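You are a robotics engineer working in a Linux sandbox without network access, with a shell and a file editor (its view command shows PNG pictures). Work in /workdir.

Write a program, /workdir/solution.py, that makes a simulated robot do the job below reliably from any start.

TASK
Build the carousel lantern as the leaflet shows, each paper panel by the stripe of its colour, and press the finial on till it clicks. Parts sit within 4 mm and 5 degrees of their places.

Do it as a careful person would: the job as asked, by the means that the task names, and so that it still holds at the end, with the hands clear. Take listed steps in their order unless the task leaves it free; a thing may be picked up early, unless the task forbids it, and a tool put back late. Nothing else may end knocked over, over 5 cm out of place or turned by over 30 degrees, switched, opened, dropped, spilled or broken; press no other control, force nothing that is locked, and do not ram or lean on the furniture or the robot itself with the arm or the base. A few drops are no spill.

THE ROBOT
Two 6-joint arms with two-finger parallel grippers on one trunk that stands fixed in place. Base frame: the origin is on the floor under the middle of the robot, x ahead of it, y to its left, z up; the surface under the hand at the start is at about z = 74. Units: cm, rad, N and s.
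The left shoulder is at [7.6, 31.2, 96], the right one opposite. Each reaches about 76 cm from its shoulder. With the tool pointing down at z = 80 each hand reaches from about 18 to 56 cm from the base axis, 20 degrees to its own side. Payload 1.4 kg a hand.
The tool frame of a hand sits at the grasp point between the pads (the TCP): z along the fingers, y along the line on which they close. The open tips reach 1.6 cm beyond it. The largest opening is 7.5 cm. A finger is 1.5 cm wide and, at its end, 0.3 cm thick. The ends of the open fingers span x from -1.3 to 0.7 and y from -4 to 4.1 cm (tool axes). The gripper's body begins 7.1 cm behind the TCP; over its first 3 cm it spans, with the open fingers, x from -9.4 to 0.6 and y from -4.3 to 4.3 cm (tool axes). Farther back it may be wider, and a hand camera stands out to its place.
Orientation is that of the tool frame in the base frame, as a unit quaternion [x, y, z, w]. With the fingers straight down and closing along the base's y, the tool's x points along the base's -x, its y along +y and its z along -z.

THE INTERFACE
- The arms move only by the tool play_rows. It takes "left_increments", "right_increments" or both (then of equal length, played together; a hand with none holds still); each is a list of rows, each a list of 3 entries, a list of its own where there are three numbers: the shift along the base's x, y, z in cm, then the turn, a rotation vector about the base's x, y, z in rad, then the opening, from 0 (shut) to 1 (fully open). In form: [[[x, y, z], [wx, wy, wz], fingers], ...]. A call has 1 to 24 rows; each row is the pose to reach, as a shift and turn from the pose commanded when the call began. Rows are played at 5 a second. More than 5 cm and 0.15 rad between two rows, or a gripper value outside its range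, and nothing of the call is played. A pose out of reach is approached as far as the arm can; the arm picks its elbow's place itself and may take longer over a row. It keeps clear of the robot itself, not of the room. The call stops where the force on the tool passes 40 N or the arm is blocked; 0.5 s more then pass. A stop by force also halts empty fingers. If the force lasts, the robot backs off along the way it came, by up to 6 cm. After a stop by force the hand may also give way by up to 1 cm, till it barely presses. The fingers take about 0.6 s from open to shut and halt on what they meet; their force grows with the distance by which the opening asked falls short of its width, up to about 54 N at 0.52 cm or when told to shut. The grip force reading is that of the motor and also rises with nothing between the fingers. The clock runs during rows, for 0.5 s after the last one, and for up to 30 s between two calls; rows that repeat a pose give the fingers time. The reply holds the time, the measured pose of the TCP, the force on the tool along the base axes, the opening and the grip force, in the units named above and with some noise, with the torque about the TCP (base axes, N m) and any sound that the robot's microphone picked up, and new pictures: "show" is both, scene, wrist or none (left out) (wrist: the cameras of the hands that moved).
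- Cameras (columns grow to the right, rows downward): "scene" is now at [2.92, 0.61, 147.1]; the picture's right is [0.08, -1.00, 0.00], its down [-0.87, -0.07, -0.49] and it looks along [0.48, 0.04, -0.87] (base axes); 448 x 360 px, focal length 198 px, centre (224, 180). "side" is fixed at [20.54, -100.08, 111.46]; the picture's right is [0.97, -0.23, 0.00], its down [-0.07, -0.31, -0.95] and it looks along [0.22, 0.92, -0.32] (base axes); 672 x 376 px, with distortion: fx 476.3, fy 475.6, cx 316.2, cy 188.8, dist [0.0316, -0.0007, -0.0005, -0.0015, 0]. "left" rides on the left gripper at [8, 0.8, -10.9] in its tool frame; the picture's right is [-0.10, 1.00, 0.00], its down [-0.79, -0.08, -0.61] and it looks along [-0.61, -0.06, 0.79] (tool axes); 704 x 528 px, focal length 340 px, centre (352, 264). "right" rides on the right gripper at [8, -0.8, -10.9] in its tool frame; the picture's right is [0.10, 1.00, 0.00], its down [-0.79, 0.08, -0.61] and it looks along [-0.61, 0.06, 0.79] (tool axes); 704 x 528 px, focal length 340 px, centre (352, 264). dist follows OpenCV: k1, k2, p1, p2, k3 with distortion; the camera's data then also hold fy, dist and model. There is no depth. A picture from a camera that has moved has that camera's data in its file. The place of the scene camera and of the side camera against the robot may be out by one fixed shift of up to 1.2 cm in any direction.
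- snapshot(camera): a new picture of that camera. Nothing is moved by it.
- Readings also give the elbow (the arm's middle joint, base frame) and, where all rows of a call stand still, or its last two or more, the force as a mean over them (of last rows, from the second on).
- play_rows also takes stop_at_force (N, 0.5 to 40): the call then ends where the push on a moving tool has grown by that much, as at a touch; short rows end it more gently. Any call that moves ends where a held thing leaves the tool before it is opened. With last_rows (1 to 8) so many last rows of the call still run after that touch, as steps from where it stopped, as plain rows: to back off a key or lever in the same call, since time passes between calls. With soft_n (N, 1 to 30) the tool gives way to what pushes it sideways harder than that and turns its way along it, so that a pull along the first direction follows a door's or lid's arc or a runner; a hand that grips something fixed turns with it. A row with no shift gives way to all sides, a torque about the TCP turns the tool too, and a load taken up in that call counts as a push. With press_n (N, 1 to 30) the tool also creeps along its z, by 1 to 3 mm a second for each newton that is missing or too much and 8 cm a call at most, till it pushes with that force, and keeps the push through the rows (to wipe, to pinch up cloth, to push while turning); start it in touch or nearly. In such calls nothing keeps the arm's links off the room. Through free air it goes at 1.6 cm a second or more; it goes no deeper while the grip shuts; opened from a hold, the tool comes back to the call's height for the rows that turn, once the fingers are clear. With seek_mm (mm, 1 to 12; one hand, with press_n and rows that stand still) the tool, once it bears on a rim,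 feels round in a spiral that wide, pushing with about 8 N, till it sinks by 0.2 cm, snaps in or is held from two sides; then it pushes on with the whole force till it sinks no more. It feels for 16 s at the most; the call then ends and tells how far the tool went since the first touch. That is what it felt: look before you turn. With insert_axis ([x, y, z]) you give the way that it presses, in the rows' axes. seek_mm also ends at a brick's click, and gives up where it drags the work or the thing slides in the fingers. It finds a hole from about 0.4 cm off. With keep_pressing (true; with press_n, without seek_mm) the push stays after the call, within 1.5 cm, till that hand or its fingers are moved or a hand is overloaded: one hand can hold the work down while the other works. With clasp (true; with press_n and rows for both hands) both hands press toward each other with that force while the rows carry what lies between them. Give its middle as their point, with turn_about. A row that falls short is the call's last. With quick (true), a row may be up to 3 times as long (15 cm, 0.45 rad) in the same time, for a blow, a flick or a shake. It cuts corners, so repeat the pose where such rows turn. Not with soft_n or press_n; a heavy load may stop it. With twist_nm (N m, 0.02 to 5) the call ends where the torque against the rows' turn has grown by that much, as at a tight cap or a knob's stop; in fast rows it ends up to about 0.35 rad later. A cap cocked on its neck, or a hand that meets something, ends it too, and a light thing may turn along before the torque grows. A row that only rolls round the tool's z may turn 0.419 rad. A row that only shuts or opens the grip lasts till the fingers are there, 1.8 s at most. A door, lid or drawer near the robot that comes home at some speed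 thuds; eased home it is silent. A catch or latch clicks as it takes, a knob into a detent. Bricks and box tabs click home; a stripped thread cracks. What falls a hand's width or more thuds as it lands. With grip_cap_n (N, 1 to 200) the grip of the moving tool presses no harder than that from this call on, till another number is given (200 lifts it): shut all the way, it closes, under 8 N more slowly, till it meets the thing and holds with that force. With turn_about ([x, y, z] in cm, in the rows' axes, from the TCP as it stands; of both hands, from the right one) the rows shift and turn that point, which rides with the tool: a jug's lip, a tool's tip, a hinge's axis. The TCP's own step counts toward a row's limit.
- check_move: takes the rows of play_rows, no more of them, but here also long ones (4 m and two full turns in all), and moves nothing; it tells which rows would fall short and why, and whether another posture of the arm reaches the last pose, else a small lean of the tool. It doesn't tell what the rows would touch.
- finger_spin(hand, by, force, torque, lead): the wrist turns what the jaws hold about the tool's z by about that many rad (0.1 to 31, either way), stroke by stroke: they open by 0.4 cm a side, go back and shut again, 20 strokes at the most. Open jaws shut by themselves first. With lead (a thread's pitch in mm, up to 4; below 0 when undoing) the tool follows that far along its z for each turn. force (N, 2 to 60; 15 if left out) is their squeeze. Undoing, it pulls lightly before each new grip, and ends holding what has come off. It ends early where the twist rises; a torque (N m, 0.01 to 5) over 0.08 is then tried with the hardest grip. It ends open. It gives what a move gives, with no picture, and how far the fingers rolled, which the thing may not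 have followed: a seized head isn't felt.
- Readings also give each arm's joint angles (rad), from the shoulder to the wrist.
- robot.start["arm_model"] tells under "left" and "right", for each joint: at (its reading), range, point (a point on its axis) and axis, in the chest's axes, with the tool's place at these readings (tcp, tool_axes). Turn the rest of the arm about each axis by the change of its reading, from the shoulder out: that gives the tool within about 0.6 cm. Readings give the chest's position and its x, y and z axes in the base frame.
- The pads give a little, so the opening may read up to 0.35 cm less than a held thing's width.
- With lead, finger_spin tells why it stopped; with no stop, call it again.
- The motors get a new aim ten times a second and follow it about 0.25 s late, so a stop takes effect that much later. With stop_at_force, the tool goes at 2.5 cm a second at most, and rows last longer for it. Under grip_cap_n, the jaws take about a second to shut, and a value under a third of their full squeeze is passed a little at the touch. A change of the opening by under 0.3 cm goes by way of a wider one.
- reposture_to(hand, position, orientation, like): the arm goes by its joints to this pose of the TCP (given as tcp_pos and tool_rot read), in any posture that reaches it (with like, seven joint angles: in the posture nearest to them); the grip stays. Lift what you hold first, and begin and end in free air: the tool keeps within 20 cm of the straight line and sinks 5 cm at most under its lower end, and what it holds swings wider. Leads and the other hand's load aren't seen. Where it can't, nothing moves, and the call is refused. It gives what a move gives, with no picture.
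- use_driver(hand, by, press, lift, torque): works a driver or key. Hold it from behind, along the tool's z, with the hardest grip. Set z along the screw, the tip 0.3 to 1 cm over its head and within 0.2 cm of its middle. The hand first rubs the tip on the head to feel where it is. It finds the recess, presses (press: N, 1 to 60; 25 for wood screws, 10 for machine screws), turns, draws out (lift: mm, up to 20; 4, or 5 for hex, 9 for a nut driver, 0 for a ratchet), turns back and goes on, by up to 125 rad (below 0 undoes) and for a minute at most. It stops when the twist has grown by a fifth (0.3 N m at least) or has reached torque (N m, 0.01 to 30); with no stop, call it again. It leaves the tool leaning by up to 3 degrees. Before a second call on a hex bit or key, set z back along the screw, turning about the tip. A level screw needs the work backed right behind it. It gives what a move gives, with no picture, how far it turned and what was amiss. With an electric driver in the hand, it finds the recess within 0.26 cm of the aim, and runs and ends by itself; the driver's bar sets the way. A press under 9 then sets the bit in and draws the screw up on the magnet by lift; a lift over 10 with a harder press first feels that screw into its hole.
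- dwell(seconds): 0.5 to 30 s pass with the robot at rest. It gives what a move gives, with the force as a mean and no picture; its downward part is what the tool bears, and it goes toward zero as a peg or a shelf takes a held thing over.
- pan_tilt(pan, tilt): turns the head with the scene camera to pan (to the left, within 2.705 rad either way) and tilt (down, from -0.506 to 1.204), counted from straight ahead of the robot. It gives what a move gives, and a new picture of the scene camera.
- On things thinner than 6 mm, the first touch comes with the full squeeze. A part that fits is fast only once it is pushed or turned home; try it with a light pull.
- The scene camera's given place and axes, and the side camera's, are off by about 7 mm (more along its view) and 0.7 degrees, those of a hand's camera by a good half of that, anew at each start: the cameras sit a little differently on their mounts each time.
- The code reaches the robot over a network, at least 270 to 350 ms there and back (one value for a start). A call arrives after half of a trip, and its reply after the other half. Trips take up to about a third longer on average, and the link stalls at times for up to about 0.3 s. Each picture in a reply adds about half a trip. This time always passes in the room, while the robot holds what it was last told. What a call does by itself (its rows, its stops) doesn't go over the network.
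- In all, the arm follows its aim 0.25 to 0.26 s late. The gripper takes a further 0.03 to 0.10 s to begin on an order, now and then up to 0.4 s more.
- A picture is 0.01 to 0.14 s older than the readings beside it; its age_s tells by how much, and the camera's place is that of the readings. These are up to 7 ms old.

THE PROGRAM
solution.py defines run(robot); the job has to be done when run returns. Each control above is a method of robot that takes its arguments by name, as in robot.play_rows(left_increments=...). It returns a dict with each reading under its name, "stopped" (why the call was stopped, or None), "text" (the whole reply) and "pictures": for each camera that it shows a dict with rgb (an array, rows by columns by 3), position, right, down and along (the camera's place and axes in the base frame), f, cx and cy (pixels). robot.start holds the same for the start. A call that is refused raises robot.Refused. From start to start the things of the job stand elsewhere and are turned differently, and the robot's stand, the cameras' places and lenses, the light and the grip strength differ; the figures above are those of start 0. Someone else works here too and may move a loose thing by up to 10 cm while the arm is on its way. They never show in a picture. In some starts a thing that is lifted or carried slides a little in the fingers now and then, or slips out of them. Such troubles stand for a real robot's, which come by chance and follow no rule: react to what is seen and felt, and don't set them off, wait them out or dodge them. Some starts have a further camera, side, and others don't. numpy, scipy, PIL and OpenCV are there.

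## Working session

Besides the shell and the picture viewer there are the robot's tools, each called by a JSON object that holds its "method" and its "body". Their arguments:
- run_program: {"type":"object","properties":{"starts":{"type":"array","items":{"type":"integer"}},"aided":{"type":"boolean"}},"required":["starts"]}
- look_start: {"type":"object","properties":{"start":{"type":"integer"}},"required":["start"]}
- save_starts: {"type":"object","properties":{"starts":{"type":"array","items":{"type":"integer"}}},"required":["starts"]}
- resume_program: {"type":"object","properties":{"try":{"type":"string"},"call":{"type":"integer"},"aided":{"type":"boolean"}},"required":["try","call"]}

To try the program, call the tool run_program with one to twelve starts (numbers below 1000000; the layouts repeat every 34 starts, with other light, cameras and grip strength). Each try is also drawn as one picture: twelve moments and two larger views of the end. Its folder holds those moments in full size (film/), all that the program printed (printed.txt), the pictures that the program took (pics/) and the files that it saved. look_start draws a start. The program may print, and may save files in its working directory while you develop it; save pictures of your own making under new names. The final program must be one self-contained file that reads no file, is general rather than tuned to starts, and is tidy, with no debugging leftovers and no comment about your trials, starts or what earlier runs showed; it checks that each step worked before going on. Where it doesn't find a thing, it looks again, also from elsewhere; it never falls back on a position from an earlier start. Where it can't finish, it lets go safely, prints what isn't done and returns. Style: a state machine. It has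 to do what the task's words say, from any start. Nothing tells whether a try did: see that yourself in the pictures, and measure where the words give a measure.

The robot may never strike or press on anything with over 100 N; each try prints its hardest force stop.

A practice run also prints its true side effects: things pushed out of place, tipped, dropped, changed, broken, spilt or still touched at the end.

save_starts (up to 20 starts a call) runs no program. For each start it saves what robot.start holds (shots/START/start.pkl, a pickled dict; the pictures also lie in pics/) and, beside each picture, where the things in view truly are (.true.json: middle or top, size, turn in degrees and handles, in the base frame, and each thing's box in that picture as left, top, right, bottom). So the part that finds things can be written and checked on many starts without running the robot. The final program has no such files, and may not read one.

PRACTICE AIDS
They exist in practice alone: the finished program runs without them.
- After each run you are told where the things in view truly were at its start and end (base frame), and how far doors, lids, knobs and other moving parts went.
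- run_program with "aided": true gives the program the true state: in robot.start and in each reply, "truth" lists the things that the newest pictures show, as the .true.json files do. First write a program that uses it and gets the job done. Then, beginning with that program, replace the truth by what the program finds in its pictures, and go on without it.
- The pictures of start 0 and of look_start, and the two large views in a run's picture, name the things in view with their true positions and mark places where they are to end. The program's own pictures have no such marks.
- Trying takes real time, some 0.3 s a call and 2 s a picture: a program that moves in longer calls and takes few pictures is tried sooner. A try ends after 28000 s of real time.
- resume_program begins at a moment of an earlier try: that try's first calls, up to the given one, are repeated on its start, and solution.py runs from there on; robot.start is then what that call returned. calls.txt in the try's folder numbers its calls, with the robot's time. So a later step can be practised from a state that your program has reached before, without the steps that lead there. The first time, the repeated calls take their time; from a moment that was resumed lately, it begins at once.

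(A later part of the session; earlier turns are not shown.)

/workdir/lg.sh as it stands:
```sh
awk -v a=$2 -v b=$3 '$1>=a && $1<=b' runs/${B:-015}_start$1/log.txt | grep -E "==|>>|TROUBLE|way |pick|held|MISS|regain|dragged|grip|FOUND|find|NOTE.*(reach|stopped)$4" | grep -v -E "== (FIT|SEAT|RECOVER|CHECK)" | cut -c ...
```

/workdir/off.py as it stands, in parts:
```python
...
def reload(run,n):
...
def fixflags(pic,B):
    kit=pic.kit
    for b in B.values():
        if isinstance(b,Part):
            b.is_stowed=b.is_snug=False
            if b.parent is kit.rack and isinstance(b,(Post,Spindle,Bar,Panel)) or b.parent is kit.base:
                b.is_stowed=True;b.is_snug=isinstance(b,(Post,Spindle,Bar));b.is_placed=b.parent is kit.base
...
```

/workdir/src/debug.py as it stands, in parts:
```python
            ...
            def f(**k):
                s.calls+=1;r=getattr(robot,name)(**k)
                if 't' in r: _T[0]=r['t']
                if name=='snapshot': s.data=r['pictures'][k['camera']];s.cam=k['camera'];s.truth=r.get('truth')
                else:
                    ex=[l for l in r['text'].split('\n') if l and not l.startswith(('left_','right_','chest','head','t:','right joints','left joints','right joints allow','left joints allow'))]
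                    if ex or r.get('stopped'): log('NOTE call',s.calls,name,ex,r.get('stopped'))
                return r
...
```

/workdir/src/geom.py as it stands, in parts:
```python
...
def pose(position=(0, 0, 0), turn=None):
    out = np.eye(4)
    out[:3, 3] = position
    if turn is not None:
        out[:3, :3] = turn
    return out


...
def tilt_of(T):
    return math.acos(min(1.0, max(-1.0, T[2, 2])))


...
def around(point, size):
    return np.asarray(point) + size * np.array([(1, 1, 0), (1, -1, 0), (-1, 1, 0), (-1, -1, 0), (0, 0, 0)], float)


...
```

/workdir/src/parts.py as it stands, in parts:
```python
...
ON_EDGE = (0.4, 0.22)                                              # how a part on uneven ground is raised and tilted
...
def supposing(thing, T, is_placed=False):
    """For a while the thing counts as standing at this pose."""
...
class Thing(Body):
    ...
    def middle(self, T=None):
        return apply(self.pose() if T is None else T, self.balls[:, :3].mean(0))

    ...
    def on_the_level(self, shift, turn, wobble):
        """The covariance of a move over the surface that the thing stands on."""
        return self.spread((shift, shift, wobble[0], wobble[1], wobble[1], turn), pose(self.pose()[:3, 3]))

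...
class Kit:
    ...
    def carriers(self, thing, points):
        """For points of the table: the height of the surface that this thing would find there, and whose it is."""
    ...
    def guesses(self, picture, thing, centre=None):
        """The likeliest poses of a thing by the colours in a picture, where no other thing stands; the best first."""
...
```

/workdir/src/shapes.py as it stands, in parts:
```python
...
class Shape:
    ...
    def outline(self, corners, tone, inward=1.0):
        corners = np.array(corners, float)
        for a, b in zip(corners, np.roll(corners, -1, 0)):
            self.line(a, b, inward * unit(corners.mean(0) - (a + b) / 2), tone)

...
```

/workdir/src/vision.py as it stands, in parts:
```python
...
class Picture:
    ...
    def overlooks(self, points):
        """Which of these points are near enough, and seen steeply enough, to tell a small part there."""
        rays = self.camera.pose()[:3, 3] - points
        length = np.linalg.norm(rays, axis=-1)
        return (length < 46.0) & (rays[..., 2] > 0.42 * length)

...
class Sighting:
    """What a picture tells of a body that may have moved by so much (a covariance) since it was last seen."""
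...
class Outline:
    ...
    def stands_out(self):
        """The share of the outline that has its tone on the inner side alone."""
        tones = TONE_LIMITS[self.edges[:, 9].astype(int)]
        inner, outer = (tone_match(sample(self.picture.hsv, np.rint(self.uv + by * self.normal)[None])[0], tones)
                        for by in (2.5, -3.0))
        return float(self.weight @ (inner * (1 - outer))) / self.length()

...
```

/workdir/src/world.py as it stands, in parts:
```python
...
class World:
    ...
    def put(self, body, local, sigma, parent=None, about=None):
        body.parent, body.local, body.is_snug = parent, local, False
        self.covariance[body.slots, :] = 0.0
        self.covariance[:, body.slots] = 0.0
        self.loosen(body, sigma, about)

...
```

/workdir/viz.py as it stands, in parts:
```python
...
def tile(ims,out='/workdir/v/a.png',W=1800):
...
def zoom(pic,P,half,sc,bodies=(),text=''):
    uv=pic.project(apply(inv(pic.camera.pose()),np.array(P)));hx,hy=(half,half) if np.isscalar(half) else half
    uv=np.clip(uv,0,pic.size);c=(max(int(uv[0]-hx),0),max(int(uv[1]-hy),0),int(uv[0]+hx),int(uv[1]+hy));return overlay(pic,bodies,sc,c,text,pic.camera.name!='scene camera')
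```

```bash
cd /workdir; sed -n 160,345p runs/015_start24/log.txt | grep -v "guess" | cut -c1-170; cat sh.py zz.py | head -80
```

```text
 160 == CHOOSE tea light 1 cpu 59.21
 160 == FIND tea light 1 cpu 59.21
 160   path left 4 gap 4.11 from 4.11
 177   PIC 15 scene call 42
 177 find finial [ 38.6 -38.2  76.5]
 177   path right 2 gap 4.20 from 4.58
 185   PIC 16 right call 44
 185     see base 0.91 chi 0 len 885 sh 0.85 far 2.2 mm[1.8 -3.4 -1.3] deg[-0.5 -0.2 -0.1]
 185     see rack 0.94 chi 0 len 1461 sh 0.60 far 0.7 mm[0.3 0.1 -0.1] deg[-0.0 -0.0 -0.0]
 185     see tray 0.88 chi 2 len 829 sh 0.29 far 0.7 mm[0.4 0.3 -0.0] deg[-0.0 0.0 0.0]
 185     see carousel 0.93 chi 6 len 796 sh 1.00 far 0.9 mm[0.3 -0.2 0.2] deg[-0.2 0.2 -0.3]
 185 find finial [ 74.  -30.   75.7]
 185   path right 2 gap 3.12 from 4.19
 195   PIC 17 right call 46
 195 find finial [70.6 22.6 75.7]
 195   path left None gap 2.49 from 4.14
 195   path right 2 gap 2.79 from 3.10
 216   PIC 18 right call 48
 216     see rack 0.74 chi 11 len 571 sh 0.11 far 2.3 mm[-0.3 4.5 1.9] deg[0.3 0.1 0.4]
 216     see tea light 2 0.89 chi 29 len 128 sh 0.70 far 3.2 mm[1.6 -1.3 -2.1] deg[0.0 -0.2 -4.9]
 216 find finial [ 47.  -42.   76.5]
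 216   path right 2 gap 2.74 from 2.99
 230   PIC 19 right call 50
 230     MISS base 0.35 chi 0 len 399 sh 0.97 far 1.0 
 230     see rack 0.89 chi 6 len 1755 sh 0.73 far 3.0 mm[-0.1 -4.3 -7.0] deg[-0.5 0.1 -0.2]
 230     see tray 0.56 chi 7 len 516 sh 0.17 far 1.6 mm[-0.6 -1.2 -0.2] deg[0.0 0.1 -0.0]
 230     see carousel 0.70 chi 5 len 428 sh 1.00 far 0.7 mm[-0.1 -0.1 -0.1] deg[-0.1 -0.0 -1.0]
 230     see top frame 0.94 chi 0 len 88 sh 0.03 far 0.6 mm[-0.3 -0.6 -0.1] deg[0.0 0.0 -0.1]
 230 find finial [70.6 33.8 75.7]
 230   path left 4 gap 1.91 from 4.11
 256   PIC 20 left call 54
 256 find finial [ 74.  -24.   75.7]
 256   path right 2 gap 3.25 from 3.34
 264   PIC 21 right call 56
 264 find finial [ 74.  -36.   75.7]
 264   path right 2 gap 3.43 from 3.24
 271   PIC 22 right call 58
 271 find finial [ 53.  -42.   76.5]
 271   path right 2 gap 3.32 from 3.41
 279   PIC 23 right call 61
 279     see tray 0.95 chi 5 len 875 sh 0.44 far 2.7 mm[-1.5 0.4 -1.3] deg[0.3 0.6 0.4]
 279     see carousel 0.89 chi 17 len 565 sh 0.71 far 1.1 mm[-0.2 -0.6 0.2] deg[0.2 -0.0 0.3]
 279       try [ 35.9 -40.5  75.4] 90.00 0.45 0.02
 279       try [ 36.8 -40.9  75.4] 90.00 0.49 0.10
 279       try [ 37.7 -40.7  75.4] 90.00 0.61 0.09
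 279       try [ 38.6 -38.5  75.4] 90.00 0.56 0.12
 279       try [ 38.1 -37.8  75.4] 90.00 0.58 0.07
 279     FOUND finial 0.56 -0.03 False mm[382.6 -385.0 752.2] deg[142.3 23.9 -88.7]
 279   path right 2 gap 4.00 from 3.24
 293   PIC 24 right call 63
 293     see base 0.94 chi 1 len 968 sh 0.43 far 1.3 mm[0.7 -1.1 -1.2] deg[-0.1 0.1 -0.1]
 293     see tray 0.85 chi 3 len 739 sh 0.38 far 0.5 mm[0.1 0.2 0.1] deg[-0.0 -0.0 0.0]
 293     see carousel 0.81 chi 4 len 372 sh 0.92 far 0.5 mm[0.1 -0.1 0.1] deg[0.0 0.0 0.2]
 293     see top frame 0.90 chi 2 len 794 sh 0.44 far 0.4 mm[0.1 0.1 -0.1] deg[-0.0 0.0 -0.0]
 293       try [ 37.  -38.2  75.4] 90.00 0.67 0.12
 293       try [ 38.8 -40.6  75.4] 90.00 0.59 0.10
 293       try [ 39.7 -40.2  75.4] 90.00 0.75 0.17
 293       try [ 40.2 -39.5  75.4] 90.00 0.58 0.05
 293       try [ 40.3 -38.6  75.4] 90.00 0.75 0.19
 293       try [ 37.8 -38.2  74.8] 0.00 0.73 0.15
 293     FOUND finial 0.73 -0.15 False mm[385.5 -385.1 751.0] deg[1.1 -24.2 -5.2]
 293   path right 2 gap 4.10 from 4.11
 300   PIC 25 right call 65
 300     see base 0.82 chi 1 len 490 sh 0.78 far 0.7 mm[0.5 0.2 0.7] deg[0.0 -0.1 0.0]
 300     see rack 0.92 chi 0 len 1307 sh 0.61 far 0.9 mm[0.4 0.0 0.4] deg[0.1 0.0 -0.1]
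 300     see tray 0.82 chi 2 len 737 sh 0.24 far 1.1 mm[-0.6 -0.7 0.3] deg[-0.0 0.0 -0.0]
 300     see carousel 0.91 chi 11 len 413 sh 0.87 far 0.7 mm[-0.2 0.1 0.3] deg[-0.0 0.0 0.2]
 300     see top frame 1.00 chi 4 len 50 sh 0.02 far 0.5 mm[0.1 0.3 -0.1] deg[0.0 0.0 0.0]
 300       try [ 36.2 -38.4  76.2] 90.00 0.55 0.03
 300     FOUND finial 0.55 0.07 False mm[374.8 -383.7 763.6] deg[-30.8 115.4 32.2]
 300   path right 2 gap 3.74 from 3.99
 314   PIC 26 right call 68
 314     see tray 0.81 chi 0 len 1351 sh 0.54 far 1.0 mm[-0.4 0.6 -0.3] deg[0.2 -0.0 -0.0]
 314     see carousel 0.84 chi 2 len 393 sh 0.88 far 0.4 mm[0.0 0.0 -0.1] deg[-0.0 -0.0 -0.1]
 314     see top frame 0.94 chi 2 len 949 sh 0.78 far 0.4 mm[-0.1 0.1 0.2] deg[0.0 0.0 -0.0]
 314       try [ 37.4 -41.5  75.4] 90.00 0.71 0.16
 314       try [ 38.3 -41.4  75.4] 90.00 0.54 0.03
 314       try [ 37.8 -38.2  74.8] 0.00 0.94 0.29
 314     FOUND finial 0.94 -0.29 False mm[376.1 -383.9 750.0] deg[-1.6 0.1 0.3]
 314   path right 2 gap 4.54 from 3.73
 320   PIC 27 right call 70
 320     see tray 0.77 chi 7 len 1093 sh 0.49 far 2.8 mm[-0.8 2.0 -1.4] deg[0.4 -0.1 0.1]
 320     see carousel 0.90 chi 3 len 250 sh 1.00 far 0.5 mm[0.2 0.1 0.0] deg[-0.0 0.0 0.1]
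 320     see top frame 0.94 chi 24 len 324 sh 1.00 far 1.7 mm[-0.3 0.4 0.6] deg[-0.1 0.1 -0.1]
 320     see finial 0.83 chi 3 len 188 sh 0.89 far 1.3 mm[0.1 -2.0 -2.1] deg[0.9 -0.2 -1.6]
 320 find finial [ 74.  -18.   75.7]
 320   path right 2 gap 3.30 from 4.65
 330   PIC 28 right call 72
 330 find finial [ 62.  -24.   75.7]
 330   path right 2 gap 3.03 from 3.28
 335   PIC 29 right call 74
 335     see base 0.99 chi 2 len 1081 sh 0.37 far 1.3 mm[-1.5 0.4 0.4] deg[0.0 0.1 0.1]
 335     see rack 0.90 chi 2 len 271 sh 0.06 far 0.7 mm[-0.2 0.0 0.1] deg[0.0 -0.0 0.0]
 335     see tea light 2 0.89 chi 11 len 60 sh 0.39 far 1.7 mm[-0.4 0.7 1.1] deg[0.1 -0.2 -0.3]
 335       try [ 53.  -14.2  78.2] 90.00 0.59 0.01
 335       try [ 52.9 -15.1  78.2] 90.00 0.52 0.05
 335     FOUND finial 0.52 0.05 False mm[510.8 -151.3 781.9] deg[-6.1 89.9 6.1]
 335   path right 2 gap 3.16 from 3.09
 341   PIC 30 right call 76
 341     see base 0.95 chi 1 len 2253 sh 0.90 far 1.2 mm[0.5 -0.5 0.9] deg[-0.0 -0.1 -0.1]
 341     see rack 0.87 chi 7 len 601 sh 0.14 far 1.0 mm[0.2 0.0 0.1] deg[0.0 0.0 -0.0]
 341     see tray 0.81 chi 5 len 1030 sh 0.43 far 0.8 mm[0.1 -0.0 0.1] deg[-0.0 -0.0 -0.0]
 341     see carousel 0.84 chi 18 len 191 sh 0.54 far 1.4 mm[-0.2 0.0 -0.0] deg[0.0 0.0 -0.4]
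 341     see top frame 0.66 chi 1 len 57 sh 0.07 far 0.4 mm[0.0 -0.0 -0.0] deg[0.0 -0.0 0.0]
 341     MISS finial 0.09 chi 1 len 169 sh 1.00 far 0.6 
 341 find finial [ 74.  -12.   75.7]
 341   path right 2 gap 3.24 from 3.16
 352   PIC 31 right call 78
 352 find finial [ 44.  -42.   76.5]
 352   path right 2 gap 4.28 from 3.24
 358   PIC 32 right call 80
 358     see tray 0.77 chi 6 len 961 sh 0.37 far 1.8 mm[-1.0 0.8 -0.4] deg[0.1 -0.1 -0.0]
 358     see carousel 0.92 chi 9 len 357 sh 1.00 far 0.8 mm[0.2 0.0 -0.1] deg[-0.1 -0.1 -0.2]
 358     see top frame 0.88 chi 5 len 592 sh 0.96 far 0.7 mm[-0.1 0.1 0.3] deg[-0.1 0.0 -0.0]
 358 find finial [ 62.  -51.   76.5]
 358   path right 2 gap 3.11 from 4.32
 364   PIC 33 right call 82
 364     see tray 0.84 chi 1 len 377 sh 0.14 far 1.3 mm[-1.0 0.4 -0.6] deg[-0.0 0.2 0.1]
 364     see top frame 0.89 chi 8 len 311 sh 0.10 far 0.7 mm[-0.1 -0.2 0.1] deg[-0.0 -0.0 0.0]
 364 find finial [ 65.  -12.   75.7]
 364   path right 2 gap 3.12 from 3.12
 374   PIC 34 right call 84
 374     see base 1.00 chi 1 len 502 sh 0.16 far 0.8 mm[0.5 -0.8 0.1] deg[0.0 0.0 -0.2]
 374     see rack 0.89 chi 9 len 2109 sh 0.31 far 1.1 mm[-0.3 -0.0 0.0] deg[-0.1 -0.0 -0.0]
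 374     see tea light 2 0.92 chi 19 len 89 sh 0.72 far 1.5 mm[-0.1 0.5 0.8] deg[0.2 -0.0 -0.0]
 374 find finial [ 38.  -48.   76.5]
 374   path right 2 gap 3.38 from 3.12
 380   PIC 35 right call 86
 380     see base 0.96 chi 0 len 626 sh 0.30 far 0.9 mm[-1.3 0.1 -0.8] deg[-0.0 0.1 0.1]
 380     see tray 0.86 chi 6 len 764 sh 0.27 far 1.0 mm[0.7 0.3 -0.1] deg[-0.0 -0.0 0.1]
 380     see carousel 0.74 chi 1 len 223 sh 0.32 far 0.6 mm[0.1 0.1 0.0] deg[-0.0 0.0 -0.0]
 380     see top frame 0.90 chi 9 len 850 sh 0.43 far 0.7 mm[0.0 -0.1 -0.0] deg[0.0 0.1 0.0]
 380 find finial [ 74.  -30.   75.7]
 380   path right 3 gap 3.17 from 3.40
 390   PIC 36 right call 88
 390 == CHOOSE tea light 1 cpu 168.59
 390 pick tea light 1 2.36 left
 390 == TAKE tea light 1 cpu 170.13
 394   path left 3 gap 1.80 from 1.81
# python sh.py run names(comma) n n n ... -> /tmp/o.png
exec(open('off.py').read())
log=lambda *a:None
run=sys.argv[1];names=[n for n in sys.argv[2].split(',') if n];ims=[shot(run,int(n),names,sc=float(os.environ.get('SC',.85))) for n in sys.argv[3:]]
h=max(i.shape[0] for i in ims);w=max(i.shape[1] for i in ims);ims=[np.pad(i,((0,h-i.shape[0]),(0,w-i.shape[1]),(0,0))) for i in ims]
c=int(os.environ.get('C',2))
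while len(ims)%c: ims.append(0*ims[0])
cv2.imwrite('/tmp/o.png',np.vstack([np.hstack(ims[k:k+c]) for k in range(0,len(ims),c)]))
# python zz.py run names part half scale n n ... -> zooms round a part after locating
exec(open('off.py').read())
log=lambda *a:None
run=sys.argv[1];names=[n for n in sys.argv[2].split(',') if n];ims=[]
for n in sys.argv[6:]:
    pic,B=reload(run,int(n));fixflags(pic,B);bs=[B[k] for k in names]
    ims.append(zoom(pic,B[sys.argv[3]].middle(),int(sys.argv[4]),float(sys.argv[5]),bs,n))
tile(ims,'/tmp/o.png',1500)
```

```bash
cd /workdir; cat off.py | head -90; python - <<'E'
import cv2,numpy as np,glob
fs=sorted(glob.glob('runs/015_start24/pics/*.png'))
print(len(fs),fs[:5],fs[15:20])
E
```

```text
# offline helpers: load the modules, rebuild a logged state, overlay drawing
import pickle,json,glob,sys,time,os,zlib
os.chdir('/workdir')
MODS="geom kin shapes world vision arm plan parts".split()+[m for m in "choice skills job truth".split() if os.path.exists(f"/workdir/src/{m}.py")]
for _m in MODS: exec(compile(open(f'/workdir/src/{_m}.py').read(),f'/workdir/src/{_m}.py','exec'))
exec(open('/workdir/src/debug.py').read().replace("open('log.txt','a')","sys.stdout"))
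exec(open('/workdir/viz.py').read())
np.set_printoptions(precision=3,suppress=True,linewidth=170)
class Stub:
    def __init__(s,start): s.start=start
    def snapshot(s,camera): return {'pictures':{camera:s.pic},'text':''}
START0=pickle.load(open('/workdir/shots/0/start.pkl','rb'))
def rundir(run): return run if '/' in run else glob.glob('/workdir/runs/*%s_start%s'%tuple(run.split('_')))[0]
def picfile(run,n,cam):
    ns=[int(l.split()[2]) for l in open(run+'/log.txt') if ' PIC ' in l and l.split()[3]==cam]
    fs=sorted(glob.glob(f'{run}/pics/*_{cam}.png'),key=lambda f:int(f.split('/')[-1].split('_')[0]))[1+(cam=='scene'):]
    return fs[ns.index(n)]
def reload(run,n):
    run=rundir(run);d=pickle.loads(zlib.decompress(open(f'{run}/p{n:03d}.pkl','rb').read()));st=d['state']
    rig=Rig(Stub(START0));w=rig.world;kit=Kit(rig)
    B={b.name:b for b in w.nodes if isinstance(b,Body)};B.update({a.hand:a for a in rig.arms})
    for name,par,loc,slot in st['bodies']:
        assert B[name].slots.start==slot;B[name].parent=B.get(par);B[name].local=loc
    for a,s in zip(rig.arms,st['arms']):
        for k,v in s.items(): setattr(a,k,v)
        a.held=B.get(s['held']);a.refresh()
    rig.robot.pic=dict(d['data'],rgb=d['rgb'] if d.get('rgb') is not None else cv2.imread(picfile(run,n,d['cam']))[:,:,::-1])
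    pic=rig.look_from_above() if d['cam']=='scene' else rig.look(B[d['cam']])
    w.covariance=np.zeros((STATE_SIZE,STATE_SIZE));k=len(st['P']);w.covariance[:k,:k]=st['P'];pic.truth=d['truth'];pic.kit=kit;return pic,B
def fixflags(pic,B):
    kit=pic.kit
    for b in B.values():
        if isinstance(b,Part):
            b.is_stowed=b.is_snug=False
            if b.parent is kit.rack and isinstance(b,(Post,Spindle,Bar,Panel)) or b.parent is kit.base:
                b.is_stowed=True;b.is_snug=isinstance(b,(Post,Spindle,Bar));b.is_placed=b.parent is kit.base
def shot(run,n,names,sc=.85,crop=None,loc=False):
    pic,B=reload(run,n);fixflags(pic,B)
    bs=[B[k] for k in names]
    if loc: [pic.locate(b) for b in bs]
    return overlay(pic,bs,sc,crop,f'{run} {n}')
546 ['runs/015_start24/pics/000_left.png', 'runs/015_start24/pics/000_right.png', 'runs/015_start24/pics/000_scene.png', 'runs/015_start24/pics/000_side.png', 'runs/015_start24/pics/004_scene.png'] ['runs/015_start24/pics/042_scene.png', 'runs/015_start24/pics/043_scene.png', 'runs/015_start24/pics/047_left.png', 'runs/015_start24/pics/050_left.png', 'runs/015_start24/pics/054_left.png']
```

```bash
cd /workdir; export OMP_NUM_THREADS=1 OPENBLAS_NUM_THREADS=1; cat > t46.py <<'E'
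exec(open('off.py').read())
log=lambda *a:None
run=sys.argv[1];P=np.array(eval(sys.argv[2]));ims=[]
for n in sys.argv[3:]:
    pic,B=reload(run,int(n));fixflags(pic,B)
    ims.append(zoom(pic,P,50,3.0,[],n))
tile(ims,'/tmp/o.png',1500)
E
python t46.py 015_24 "[37.6,-38.4,77]" 16 19 23 24 25 26 27 32 35
```

```text
(no output)
```

View /tmp/o.png

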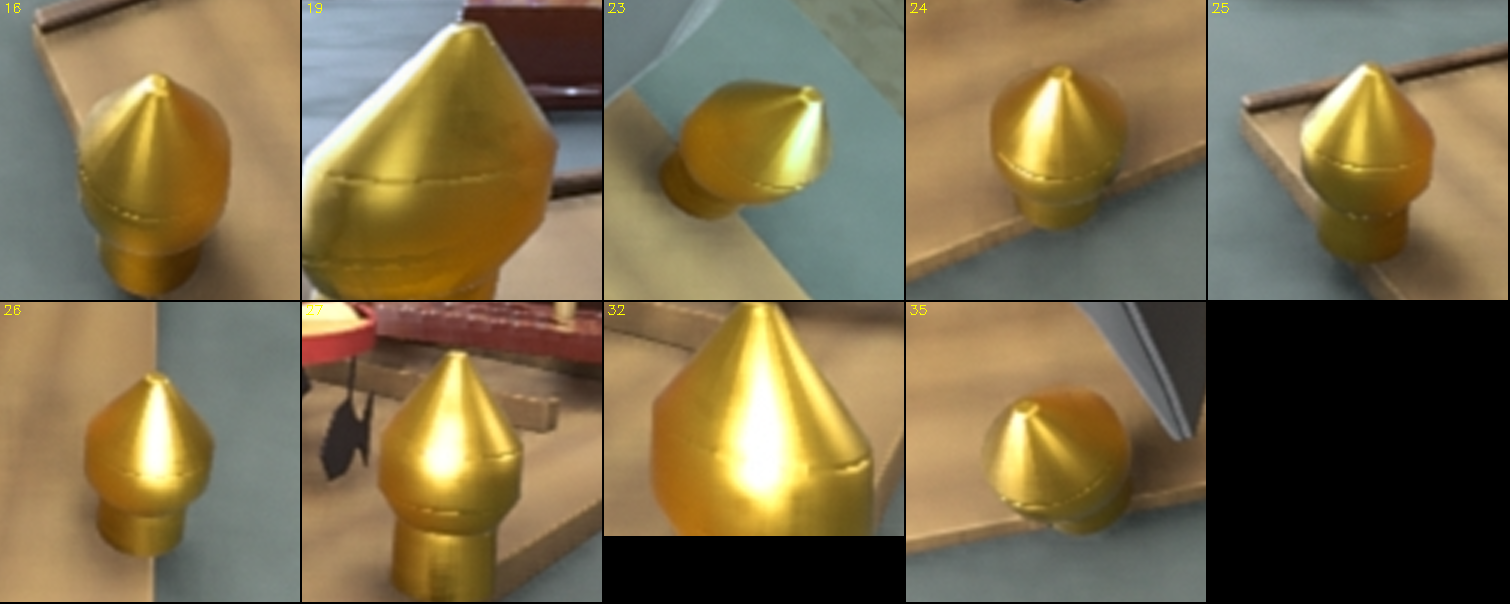

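```bash
cd /workdir; export OMP_NUM_THREADS=1 OPENBLAS_NUM_THREADS=1; grep -n "def finial_shape" -A22 src/shapes.py; grep -n "TONE_TABLE" -B14 -A3 src/shapes.py | head -60; cat > t47.py <<'E'
exec(open('off.py').read())
log=lambda *a:None
run=sys.argv[1];P=np.array(eval(sys.argv[2]));ims=[]
for n in sys.argv[3:]:
    pic,B=reload(run,int(n));fixflags(pic,B);kit=pic.kit;f=B['finial']
    f.parent=None;f.local=None
    print('PIC',n,'over',pic.overlooks(P),'dist',np.linalg.norm(pic.camera.pose()[:3,3]-P))
    for T in kit.guesses(pic,f)[:4]+[pose(P)]:
        heights,owners=kit.carriers(f,around(f.middle(T),1.7))
        wob=np.maximum(f.wobble,ON_EDGE) if np.ptp(heights)>.1 else f.wobble
        with supposing(f,T):
            s=Sighting(pic,f,f.on_the_level(f.step,.12,wob))
            if s.seen is None: print('  none');continue
            W=pic.camera.pose()@s.seen
            print('  ',T[:3,3],round(np.degrees(tilt_of(T))),'ptp',np.ptp(heights),'found %.2f out %.2f'%(s.found,s.outline.stands_out()),W[:3,3],round(np.degrees(tilt_of(W))))
E
python t47.py 015_24 "[37.6,-38.4,74.9]" 16 23 24 25 26 35
```

```text
291:def finial_shape():
292-    s = Shape()
293-    s.turned([(0, 0), (1.0, 0), (1.0, 1.1), (1.36, 1.6), (1.4, 2.05), (1.34, 2.45), (0.19, 4.0), (0, 4.0)], "gold")
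294-    for radius, z, count in ((0.85, 0.2, 9), (0.85, 0.9, 6), (1.2, 1.7, 9), (1.15, 2.4, 9), (0.6, 3.1, 6), (0.1, 3.75, 3)):
295-        s.halo(radius, z, "gold", count=count)
296-    for radius, z in ((2.4, 0.2), (2.6, 2.0), (1.9, 3.8)):
297-        s.halo(radius, z, "gold", -0.8, 8)
298-    return s.done()
299-
300-
301-def table_shape():
302-    """The table, by the middle of its top, with the wall and the shelf at its left end."""
303-    s = Shape()
304-    s.box((-40, -60, -10), (40, 60, 0))
305-    s.box((-33, 60.5, -10), (60, 70, 80))
306-    s.box((2, 46, 21), (60, 61, 70))
307-    for side in (-1, 1):
308-        s.line((40 * side, -54, 0), (40 * side, 54, 0), (-side, 0, 0), "slate")
309-        s.line((-34, 60 * side, 0), (34, 60 * side, 0), (0, -side, 0), "slate")
310-        for inset, weight in ((2.0, 1.0), (-2.0, -1.0)):
311-            s.patch([side * (40 - inset)], np.linspace(-54, 54, 15), [0], "slate", weight)
312-            s.patch(np.linspace(-34, 34, 15), [side * (60 - inset)], [0], "slate", weight)
313-    return s.done()
8-    "lacquer": (3, 16, 0.33, 1.0, 0.10, 0.70),
9-    "red": (358, 13, 0.45, 1.0, 0.52, 1.0),
10-    "green": (132, 28, 0.33, 1.0, 0.20, 1.0),
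11-    "blue": (222, 18, 0.42, 1.0, 0.25, 1.0),
12-    "yellow": (49, 9, 0.58, 1.0, 0.55, 1.0),
13-    "gold": (45, 11, 0.62, 1.0, 0.18, 1.0),
14-    "brass": (45, 9, 0.53, 1.0, 0.4, 1.0),
15-    "sheen": (4, 18, 0.08, 1.0, 0.10, 0.95),
16-    "bamboo": (41, 14, 0.16, 0.72, 0.25, 1.0),
17-    "white": (0, 360, 0.0, 0.14, 0.88, 1.0),
18-    "paper": (0, 360, 0.0, 0.16, 0.58, 1.0),
19-    "slate": (150, 72, 0.0, 0.33, 0.15, 0.62),
20-}
21-TONE_NAMES = list(TONES)
22:TONE_TABLE = np.array(list(TONES.values()), np.float32)
23-EDGE_STEP, FINE_STEP = 0.22, 0.14
24-
25-
PIC 16 over True dist 23.357820753919317
   [ 37.8   -39.     74.801] 0 ptp 0.800547250852361 found 0.38 out 0.40 [ 37.92  -38.785  74.861] 9
   [ 38.6   -36.6    76.201] 90 ptp 0.800547250852361 found 0.36 out 0.32 [ 38.852 -37.105  75.199] 59
   [ 50.6   -42.2    76.201] 90 ptp 0.0 found 0.55 out 0.51 [ 52.133 -41.739  76.327] 90
   [ 37.6 -38.4  74.9] 0 ptp 0.800547250852361 found 0.33 out 0.29 [ 37.729 -38.604  74.821] 12
PIC 23 over True dist 29.710401674408796
   [ 37. -39.  74.] 0 ptp 0.801107943464757 found 0.52 out 0.44 [ 36.347 -38.692  74.097] 8
   [ 34.6 -39.8  75.4] 90 ptp 0.801107943464757 found 0.44 out 0.47 [ 35.011 -39.608  75.392] 94
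   [ 37.6 -38.4  74.9] 0 ptp 0.801107943464757 found 0.35 out 0.37 [ 37.828 -38.099  74.99 ] 12
PIC 24 over True dist 22.500100998767415
  none
   [ 37.8   -39.     74.801] 0 ptp 0.8007552592089269 found 0.67 out 0.57 [ 38.557 -38.359  75.204] 24
  none
   [ 37.6 -38.4  74.9] 0 ptp 0.8007552592089269 found 0.62 out 0.60 [ 38.864 -38.629  75.049] 27
PIC 25 over True dist 23.40340637733985
   [ 38.6   -36.6    76.201] 90 ptp 0.8010045564474382 found 0.32 out 0.28 [ 38.817 -36.688  76.271] 90
   [ 37.8   -39.     74.801] 0 ptp 0.8010045564474382 found 0.48 out 0.67 [ 38.341 -38.516  74.303] 8
   [ 37.6 -38.4  74.9] 0 ptp 0.8010045564474382 found 0.48 out 0.39 [ 37.95  -38.16   74.764] 21
PIC 26 over True dist 23.92141515151772
   [ 37.  -38.2  75.4] 90 ptp 0.8012969214717884 found 0.38 out 0.27 [ 37.22  -39.101  75.281] 88
   [ 37.8   -38.2    74.801] 0 ptp 0.8012969214717884 found 0.62 out 0.61 [ 37.37  -38.566  75.052] 12
  none
   [ 37.6 -38.4  74.9] 0 ptp 0.8012969214717884 found 0.68 out 0.56 [ 37.309 -38.789  74.939] 13
PIC 35 over True dist 24.52393429627146
   [ 37.8   -38.2    74.802] 0 ptp 0.8020031588195593 found 0.39 out 0.39 [ 37.845 -38.482  74.843] 23
   [ 36.2 -39.   75.4] 90 ptp 0.8020031588195593 found 0.59 out 0.48 [ 37.297 -38.558  75.355] 125
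   [ 37.6 -38.4  74.9] 0 ptp 0.8020031588195593 found 0.37 out 0.39 [ 37.607 -39.097  74.815] 8
```

```bash
cd /workdir; export OMP_NUM_THREADS=1 OPENBLAS_NUM_THREADS=1; ls runs/015_start24 | grep -v "^p[0-9]" ; grep -i -E "finial|tray" runs/015_start24/*.txt -l; cat viz.py | head -50; cat > t48.py <<'E'
exec(open('off.py').read())
log=lambda *a:None
run=sys.argv[1];P=np.array(eval(sys.argv[2]));ims=[]
for n in sys.argv[3:]:
    pic,B=reload(run,int(n));fixflags(pic,B);kit=pic.kit;f=B['finial']
    f.parent=None;f.local=pose(P);kit.world.put(f,pose(P),np.zeros(6))
    for wob in ((0.03,0.005),(0.4,0.01),(0.4,0.1),(0.4,0.22)):
        r=[]
        for k in range(4):
            s=Sighting(pic,f,f.on_the_level(f.step,.12,wob));W=pic.camera.pose()@s.seen
            r.append('%.2f/%.2f/%2d'%(s.found,s.outline.stands_out(),np.degrees(tilt_of(W))))
        print(n,wob,r,W[:3,3])
    s=Sighting(pic,f,f.on_the_level(f.step,.12,(0.4,0.01)));kit.world.put(f,pic.camera.pose()@s.seen,np.zeros(6))
    ims.append(zoom(pic,P+[0,0,2],50,3.0,[f],n))
tile(ims,'/tmp/o.png',1500)
E
python t48.py 015_24 "[37.6,-38.4,74.85]" 16 23 24 25 26 35
```

```text
calls.txt
film
film.png
log.txt
pics
printed.txt
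solution.py
runs/015_start24/log.txt
runs/015_start24/printed.txt
def overlay(pic,bodies,sc=2,crop=None,text='',flip=True):
    im=cv2.resize((np.clip(pic.rgb[:,:,::-1],0,1)*255).astype(np.uint8),None,fx=sc,fy=sc,interpolation=cv2.INTER_CUBIC)
    U=[]
    for b in bodies:
        o=pic.outline(b,inv(pic.camera.pose())@b.pose())
        if len(o.uv)==0: continue
        o.match(.7);U.append(o.uv)
        for (u,v),m,s,w,st in zip((o.uv+.5)*sc,o.miss,o.sure,o.weight,o.step):
            c=(255,255,255) if w<.5*min(st,5) else (255,255,0) if abs(m)<.9 and s>.5 else (255,0,255)
            im[int(v):int(v)+(2 if sc>2 else 1),int(u):int(u)+2]=c
    if isinstance(crop,str):
        if U: U=np.vstack(U);lo=np.maximum(U.min(0)-15,0).astype(int);hi=(U.max(0)+15).astype(int);crop=(*lo,*hi)
        else: crop=None
    if crop is not None: im=im[int(crop[1]*sc):int(crop[3]*sc),int(crop[0]*sc):int(crop[2]*sc)]
    if flip: im=im[::-1,::-1]
    im=np.ascontiguousarray(im);cv2.putText(im,text,(3,12),0,.45,(0,255,255),1)
    return im
def tile(ims,out='/workdir/v/a.png',W=1800):
    rows=[[]];w=0
    for i in ims:
        if i.size==0: continue
        if w+i.shape[1]>W and rows[-1]: rows.append([]);w=0
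        rows[-1].append(i);w+=i.shape[1]
    R=[]
    for r in rows:
        H=max(i.shape[0] for i in r);R.append(np.hstack([cv2.copyMakeBorder(i,0,H-i.shape[0],0,2,0) for i in r]))
    W=max(r.shape[1] for r in R);cv2.imwrite(out,np.vstack([cv2.copyMakeBorder(r,0,2,0,W-r.shape[1],0) for r in R]))
def zoom(pic,P,half,sc,bodies=(),text=''):
    uv=pic.project(apply(inv(pic.camera.pose()),np.array(P)));hx,hy=(half,half) if np.isscalar(half) else half
    uv=np.clip(uv,0,pic.size);c=(max(int(uv[0]-hx),0),max(int(uv[1]-hy),0),int(uv[0]+hx),int(uv[1]+hy));return overlay(pic,bodies,sc,c,text,pic.camera.name!='scene camera')
16 (0.03, 0.005) ['0.35/0.33/ 0', '0.28/0.40/ 0', '0.37/0.32/ 0', '0.39/0.32/ 0'] [ 37.89  -39.098  74.846]
16 (0.4, 0.01) ['0.36/0.41/ 0', '0.46/0.44/ 0', '0.35/0.39/ 0', '0.39/0.38/ 0'] [ 37.88  -38.343  74.103]
16 (0.4, 0.1) ['0.35/0.39/18', '0.43/0.36/ 2', '0.36/0.43/ 4', '0.27/0.27/ 0'] [ 37.938 -38.925  74.673]
16 (0.4, 0.22) ['0.44/0.39/17', '0.41/0.41/40', '0.42/0.47/41', '0.28/0.41/36'] [ 37.927 -37.994  74.917]
23 (0.03, 0.005) ['0.69/0.53/ 0', '0.69/0.52/ 0', '0.66/0.54/ 0', '0.67/0.51/ 0'] [ 37.341 -38.503  74.843]
23 (0.4, 0.01) ['0.68/0.53/ 0', '0.72/0.51/ 0', '0.69/0.55/ 0', '0.67/0.54/ 0'] [ 37.245 -38.517  74.745]
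23 (0.4, 0.1) ['0.54/0.47/ 2', '0.70/0.51/ 6', '0.68/0.49/ 9', '0.65/0.51/ 8'] [ 37.107 -38.634  74.914]
23 (0.4, 0.22) ['0.39/0.37/ 9', '0.33/0.55/23', '0.63/0.40/48', '0.70/0.47/42'] [ 36.143 -39.282  75.27 ]
24 (0.03, 0.005) ['0.77/0.65/ 0', '0.78/0.69/ 0', '0.76/0.67/ 0', '0.74/0.69/ 0'] [ 37.918 -38.644  74.881]
24 (0.4, 0.01) ['0.73/0.65/ 0', '0.72/0.67/ 0', '0.64/0.71/ 0', '0.70/0.67/ 0'] [ 37.924 -38.641  74.829]
24 (0.4, 0.1) ['0.69/0.61/ 5', '0.68/0.59/12', '0.79/0.66/ 2', '0.81/0.65/ 1'] [ 37.906 -38.559  74.984]
24 (0.4, 0.22) ['0.66/0.59/30', '0.68/0.70/26', '0.71/0.62/29', '0.77/0.62/34'] [ 39.203 -38.975  74.966]
25 (0.03, 0.005) ['0.38/0.42/ 0', '0.59/0.47/ 0', '0.59/0.49/ 0', '0.34/0.46/ 0'] [ 37.853 -39.118  74.822]
25 (0.4, 0.01) ['0.39/0.47/ 0', '0.33/0.70/ 0', '0.30/0.60/ 0', '0.41/0.49/ 0'] [ 38.133 -38.171  74.358]
25 (0.4, 0.1) ['0.38/0.69/ 6', '0.46/0.62/ 7', '0.52/0.65/ 7', '0.51/0.60/ 7'] [ 38.498 -38.32   74.203]
25 (0.4, 0.22) ['0.51/0.72/12', '0.52/0.61/ 9', '0.41/0.36/13', '0.31/0.39/19'] [ 37.873 -38.275  75.005]
26 (0.03, 0.005) ['0.92/0.71/ 0', '0.93/0.69/ 0', '0.93/0.72/ 0', '0.92/0.71/ 0'] [ 37.565 -38.462  74.866]
26 (0.4, 0.01) ['0.93/0.70/ 0', '0.92/0.71/ 0', '0.92/0.69/ 0', '0.94/0.70/ 0'] [ 37.572 -38.376  74.931]
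26 (0.4, 0.1) ['0.94/0.68/ 1', '0.93/0.69/ 1', '0.95/0.68/ 1', '0.92/0.67/ 1'] [ 37.574 -38.341  75.013]
26 (0.4, 0.22) ['0.91/0.69/ 1', '0.96/0.69/ 1', '0.78/0.55/45', '0.78/0.52/22'] [ 37.193 -39.032  75.123]
35 (0.03, 0.005) ['0.28/0.29/ 0', '0.26/0.30/ 0', '0.30/0.32/ 0', '0.34/0.34/ 0'] [ 37.327 -39.272  74.841]
35 (0.4, 0.01) ['0.35/0.34/ 0', '0.39/0.34/ 0', '0.36/0.37/ 0', '0.30/0.35/ 0'] [ 37.544 -39.242  74.755]
35 (0.4, 0.1) ['0.37/0.34/ 1', '0.38/0.35/ 2', '0.40/0.33/ 1', '0.36/0.33/ 4'] [ 37.399 -39.159  74.728]
35 (0.4, 0.22) ['0.31/0.34/19', '0.36/0.40/36', '0.37/0.38/20', '0.39/0.44/21'] [ 37.847 -38.776  74.967]
```

View /tmp/o.png

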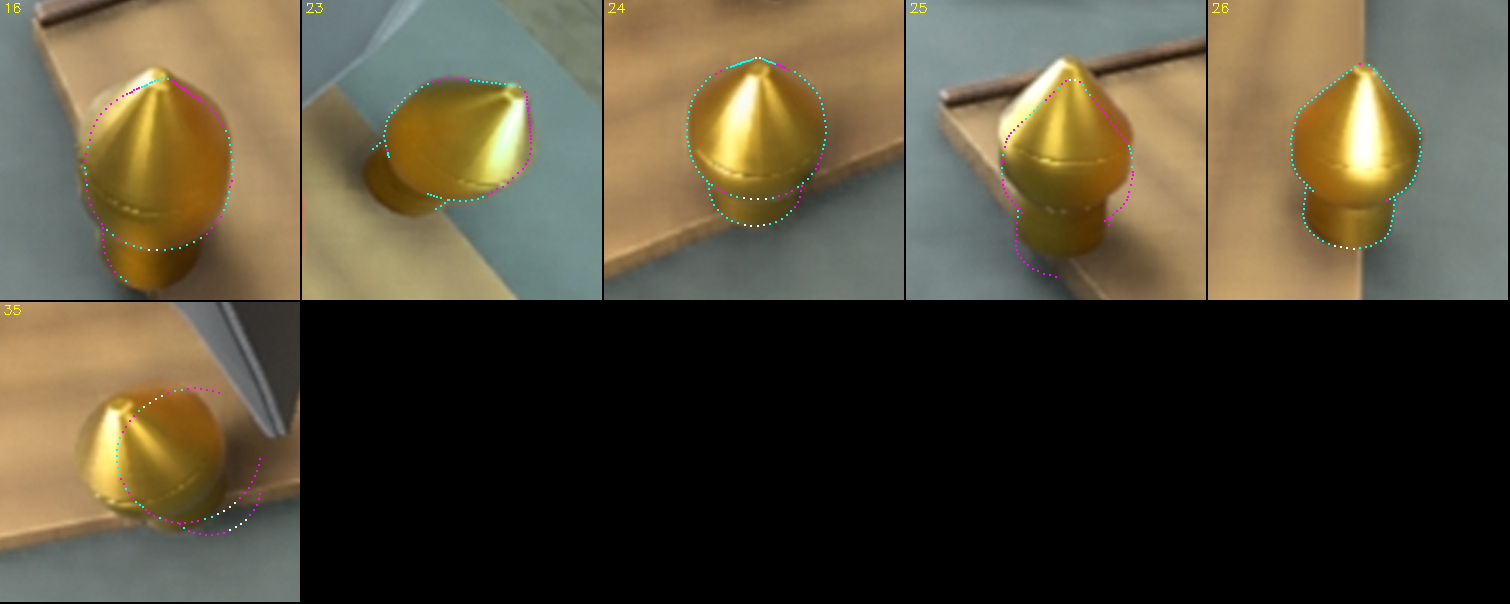

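```bash
cd /workdir; B=015 ./lg.sh 15 1380 1560 '|finial|PIC|set |NOTE|path' | grep -v guess | head -90; echo; B=015 ./lg.sh 11 2050 2130 '|finial|PIC|set ' | grep -v guess | head -40
```

```text
1381   path left 3 gap 4.56 from 3.59
1392   PIC 345 left call 786
1392   PIC 346 right call 787
1395   PIC 347 left call 789
1395   PIC 348 right call 790
1399   PIC 349 left call 793
1399   PIC 350 right call 794
1403   PIC 351 left call 796
1403   PIC 352 right call 797
1403 >> FIT plain top frame mm[0.6 -0.2 -8.3] deg[1.4 0.4 0.1] [0.1 0.7]
1406   PIC 353 left call 799
1406   PIC 354 right call 800
1406 >> SEAT top frame mm[0.3 -1.0 0.1] deg[-0.0 0.1 -0.1] 0.11 0.02 [7.4 4.9 4. ]
1406 == RELEASE top frame cpu 253.87
1412   PIC 355 right call 804
1412   PIC 356 left call 805
1412 >> CHECK top frame [True, True] mm[0.2 -0.9 0.4] deg[-0.0 0.1 -0.0]
1412 == CHOOSE top frame cpu 254.29
1412 pick finial 1.28 right
1412 == TAKE finial cpu 254.82
1416   path right 4 gap 1.82 from 3.31
1419   PIC 357 right call 808
1422   PIC 358 right call 810
1422     MISS finial 0.38 chi 3 len 169 sh 0.78 far 1.5 
1422 TROUBLE Trouble('the finial is not seen where it was')
1422 == CHOOSE finial cpu 256.13
1422 == FIND finial cpu 256.13
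1422 find finial [ 38.2 -19.7  75.7]
1425   path right 2 gap 4.56 from 2.72
1428   PIC 359 right call 813
1428     see finial 0.56 chi 3 len 162 sh 0.82 far 0.6 mm[-0.4 0.0 0.1] deg[0.0 -0.0 0.2]
1428 == CHOOSE finial cpu 257.24
1428 pick finial 1.75 right
1428 == TAKE finial cpu 257.64
1431   path right 2 gap 2.76 from 4.28
1434   PIC 360 right call 816
1434     see finial 0.69 chi 0 len 174 sh 0.76 far 0.4 mm[0.2 0.0 0.2] deg[-0.0 -0.1 0.3]
1436   PIC 361 right call 818
1436     see finial 0.45 chi 5 len 204 sh 0.70 far 1.5 mm[0.5 -1.2 -0.8] deg[-0.1 0.1 -0.3]
1443 set mm[-8.0 -4.6 -3.7] deg[1.1 -0.1 -1.0]
1443 TROUBLE Trouble('the fingers do not get round the finial')
1445 == CHOOSE finial cpu 257.90
1445 pick finial 1.75 right
1445 == TAKE finial cpu 258.29
1445   path right 2 gap 2.76 from 2.85
1448   PIC 362 right call 825
1448     MISS finial 0.40 chi 1 len 170 sh 0.75 far 0.8 
1448 TROUBLE Trouble('the finial is not seen where it was')
1448 == CHOOSE finial cpu 258.52
1448 == FIND finial cpu 258.52
1448 find finial [ 38.2 -19.7  75.7]
1450   path right 2 gap 4.29 from 2.88
1453   PIC 363 right call 828
1453     see finial 0.55 chi 2 len 167 sh 0.81 far 0.4 mm[-0.2 -0.1 0.0] deg[-0.0 0.0 0.2]
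1453 == CHOOSE finial cpu 259.54
1453 pick finial 2.30 right
1453 == TAKE finial cpu 260.17
1456   path right 2 gap 2.79 from 4.29
1467   PIC 364 right call 832
1467     see finial 0.59 chi 0 len 167 sh 1.00 far 0.5 mm[0.5 0.2 0.4] deg[0.0 -0.1 0.0]
1470   PIC 365 right call 834
1470     see finial 0.55 chi 0 len 204 sh 1.00 far 0.6 mm[0.1 0.0 0.3] deg[0.0 -0.0 -0.0]
1472 set mm[-0.0 -0.7 0.0] deg[0.1 0.4 0.2]
1474 grip finial 2.63 49.80
1474   PIC 366 right call 837
1474     see finial 0.69 chi 2 len 131 sh 0.65 far 1.3 mm[-1.0 -0.4 0.7] deg[0.0 0.0 -0.0]
1476   PIC 367 right call 839
1476     see finial 0.66 chi 0 len 138 sh 0.64 far 0.8 mm[0.0 0.3 1.2] deg[0.7 -0.2 -0.1]
1476 held mm[-0.4 0.1 2.0] deg[0.2 -0.3 0.1]
1476 == BRING finial cpu 260.72
1476 way 0.27 0.27 1 slack 0.00
1476   path right 4 gap 1.81 from 2.06
1480   PIC 368 right call 841
1484   PIC 369 right call 843
1484     MISS base 0.40 chi 2 len 404 sh 0.38 far 1.1 
1484     see finial 0.49 chi 0 len 132 sh 0.65 far 0.5 mm[0.0 0.1 0.7] deg[-0.1 0.0 -0.0]
1484   path left 4 gap 3.01 from 4.54
1498   PIC 370 left call 846
1498     see finial 0.84 chi 8 len 111 sh 0.66 far 1.3 mm[-0.1 -0.1 -1.6] deg[-0.9 0.2 -0.0]
1498   PIC 371 right call 847
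1498     MISS base 0.35 chi 2 len 403 sh 0.38 far 0.8 
1498     see finial 0.50 chi 2 len 134 sh 0.66 far 0.5 mm[-0.1 -0.0 0.1] deg[0.1 0.0 0.0]
1502   PIC 372 left call 849
1502     see finial 0.78 chi 0 len 108 sh 0.65 far 0.4 mm[0.2 0.1 0.1] deg[-0.2 -0.4 -0.1]
1502   PIC 373 right call 850
1502     MISS base 0.39 chi 5 len 501 sh 0.43 far 0.9 
1502     see finial 0.43 chi 4 len 131 sh 0.61 far 0.4 mm[-0.0 -0.0 0.0] deg[0.0 -0.2 0.1]
1502   path left 4 gap 4.10 from 3.21
1514 NOTE call 851 play_rows ['left hand out of reach, approached as far as the arm can: row 1 (row 1: the arm would meet the other arm; short by 0.4 cm and 0.035 rad)'] 
1514 TROUBLE Trouble('the left arm was stopped on its way')

2050   PIC 567 left call 1169
2050   PIC 568 right call 1170
2057   PIC 569 left call 1175
2057   PIC 570 right call 1176
2061   PIC 571 left call 1178
2061   PIC 572 right call 1179
2061 >> FIT plain top frame mm[0.5 -0.8 -9.3] deg[1.1 1.0 -0.2] [0.1 0.6]
2064   PIC 573 left call 1181
2064   PIC 574 right call 1182
2064 >> SEAT top frame mm[0.7 -0.1 0.5] deg[0.1 0.1 0.2] 0.10 0.07 [6.3 4.2 4.3]
2064 == RELEASE top frame cpu 466.64
2070   PIC 575 right call 1186
2070   PIC 576 left call 1187
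2070 >> CHECK top frame [True, True] mm[0.6 -0.0 0.7] deg[-0.0 0.1 0.2]
2070 == CHOOSE top frame cpu 467.10
2070 pick finial 0.25 right
2070 == TAKE finial cpu 467.85
2076   PIC 577 right call 1190
2076     see finial 0.84 chi 177 len 107 sh 0.62 far 1.2 mm[1.0 -6.0 1.0] deg[-7.8 -9.8 -0.1]
2080   PIC 578 right call 1192
2080     MISS finial 0.21 chi 0 len 209 sh 1.00 far 1.1 
2080 TROUBLE Trouble('the finial is not seen where it was')
2080 == CHOOSE finial cpu 469.32
2080 == FIND finial cpu 469.32
2080 find finial [ 30.9 -34.8  76.6]
2085   PIC 579 right call 1195
2085     see finial 0.77 chi 4 len 141 sh 0.90 far 1.1 mm[-0.1 1.1 -0.6] deg[2.4 -0.0 -0.6]
2085 == CHOOSE finial cpu 470.33
2085 pick finial 0.25 right
2085 == TAKE finial cpu 471.20
2093   PIC 580 right call 1198
2093     see finial 0.80 chi 1 len 169 sh 0.84 far 2.5 mm[-1.7 0.0 0.1] deg[-0.9 3.7 0.2]
2095   PIC 581 right call 1200
2095     see finial 0.86 chi 1 len 203 sh 0.85 far 1.4 mm[-0.4 0.4 0.3] deg[0.6 1.3 0.7]
2102 set mm[2.4 -1.8 2.1] deg[-0.6 -1.0 0.4]
2103 grip finial 2.61 55.00
2103   PIC 582 right call 1206
2103     see finial 0.85 chi 5 len 164 sh 0.64 far 2.2 mm[-2.4 0.2 1.0] deg[2.1 1.7 -0.5]
2106   PIC 583 right call 1208
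2106     see finial 0.92 chi 1 len 187 sh 0.72 far 1.3 mm[-1.5 1.5 0.6] deg[2.1 1.6 -0.3]
```

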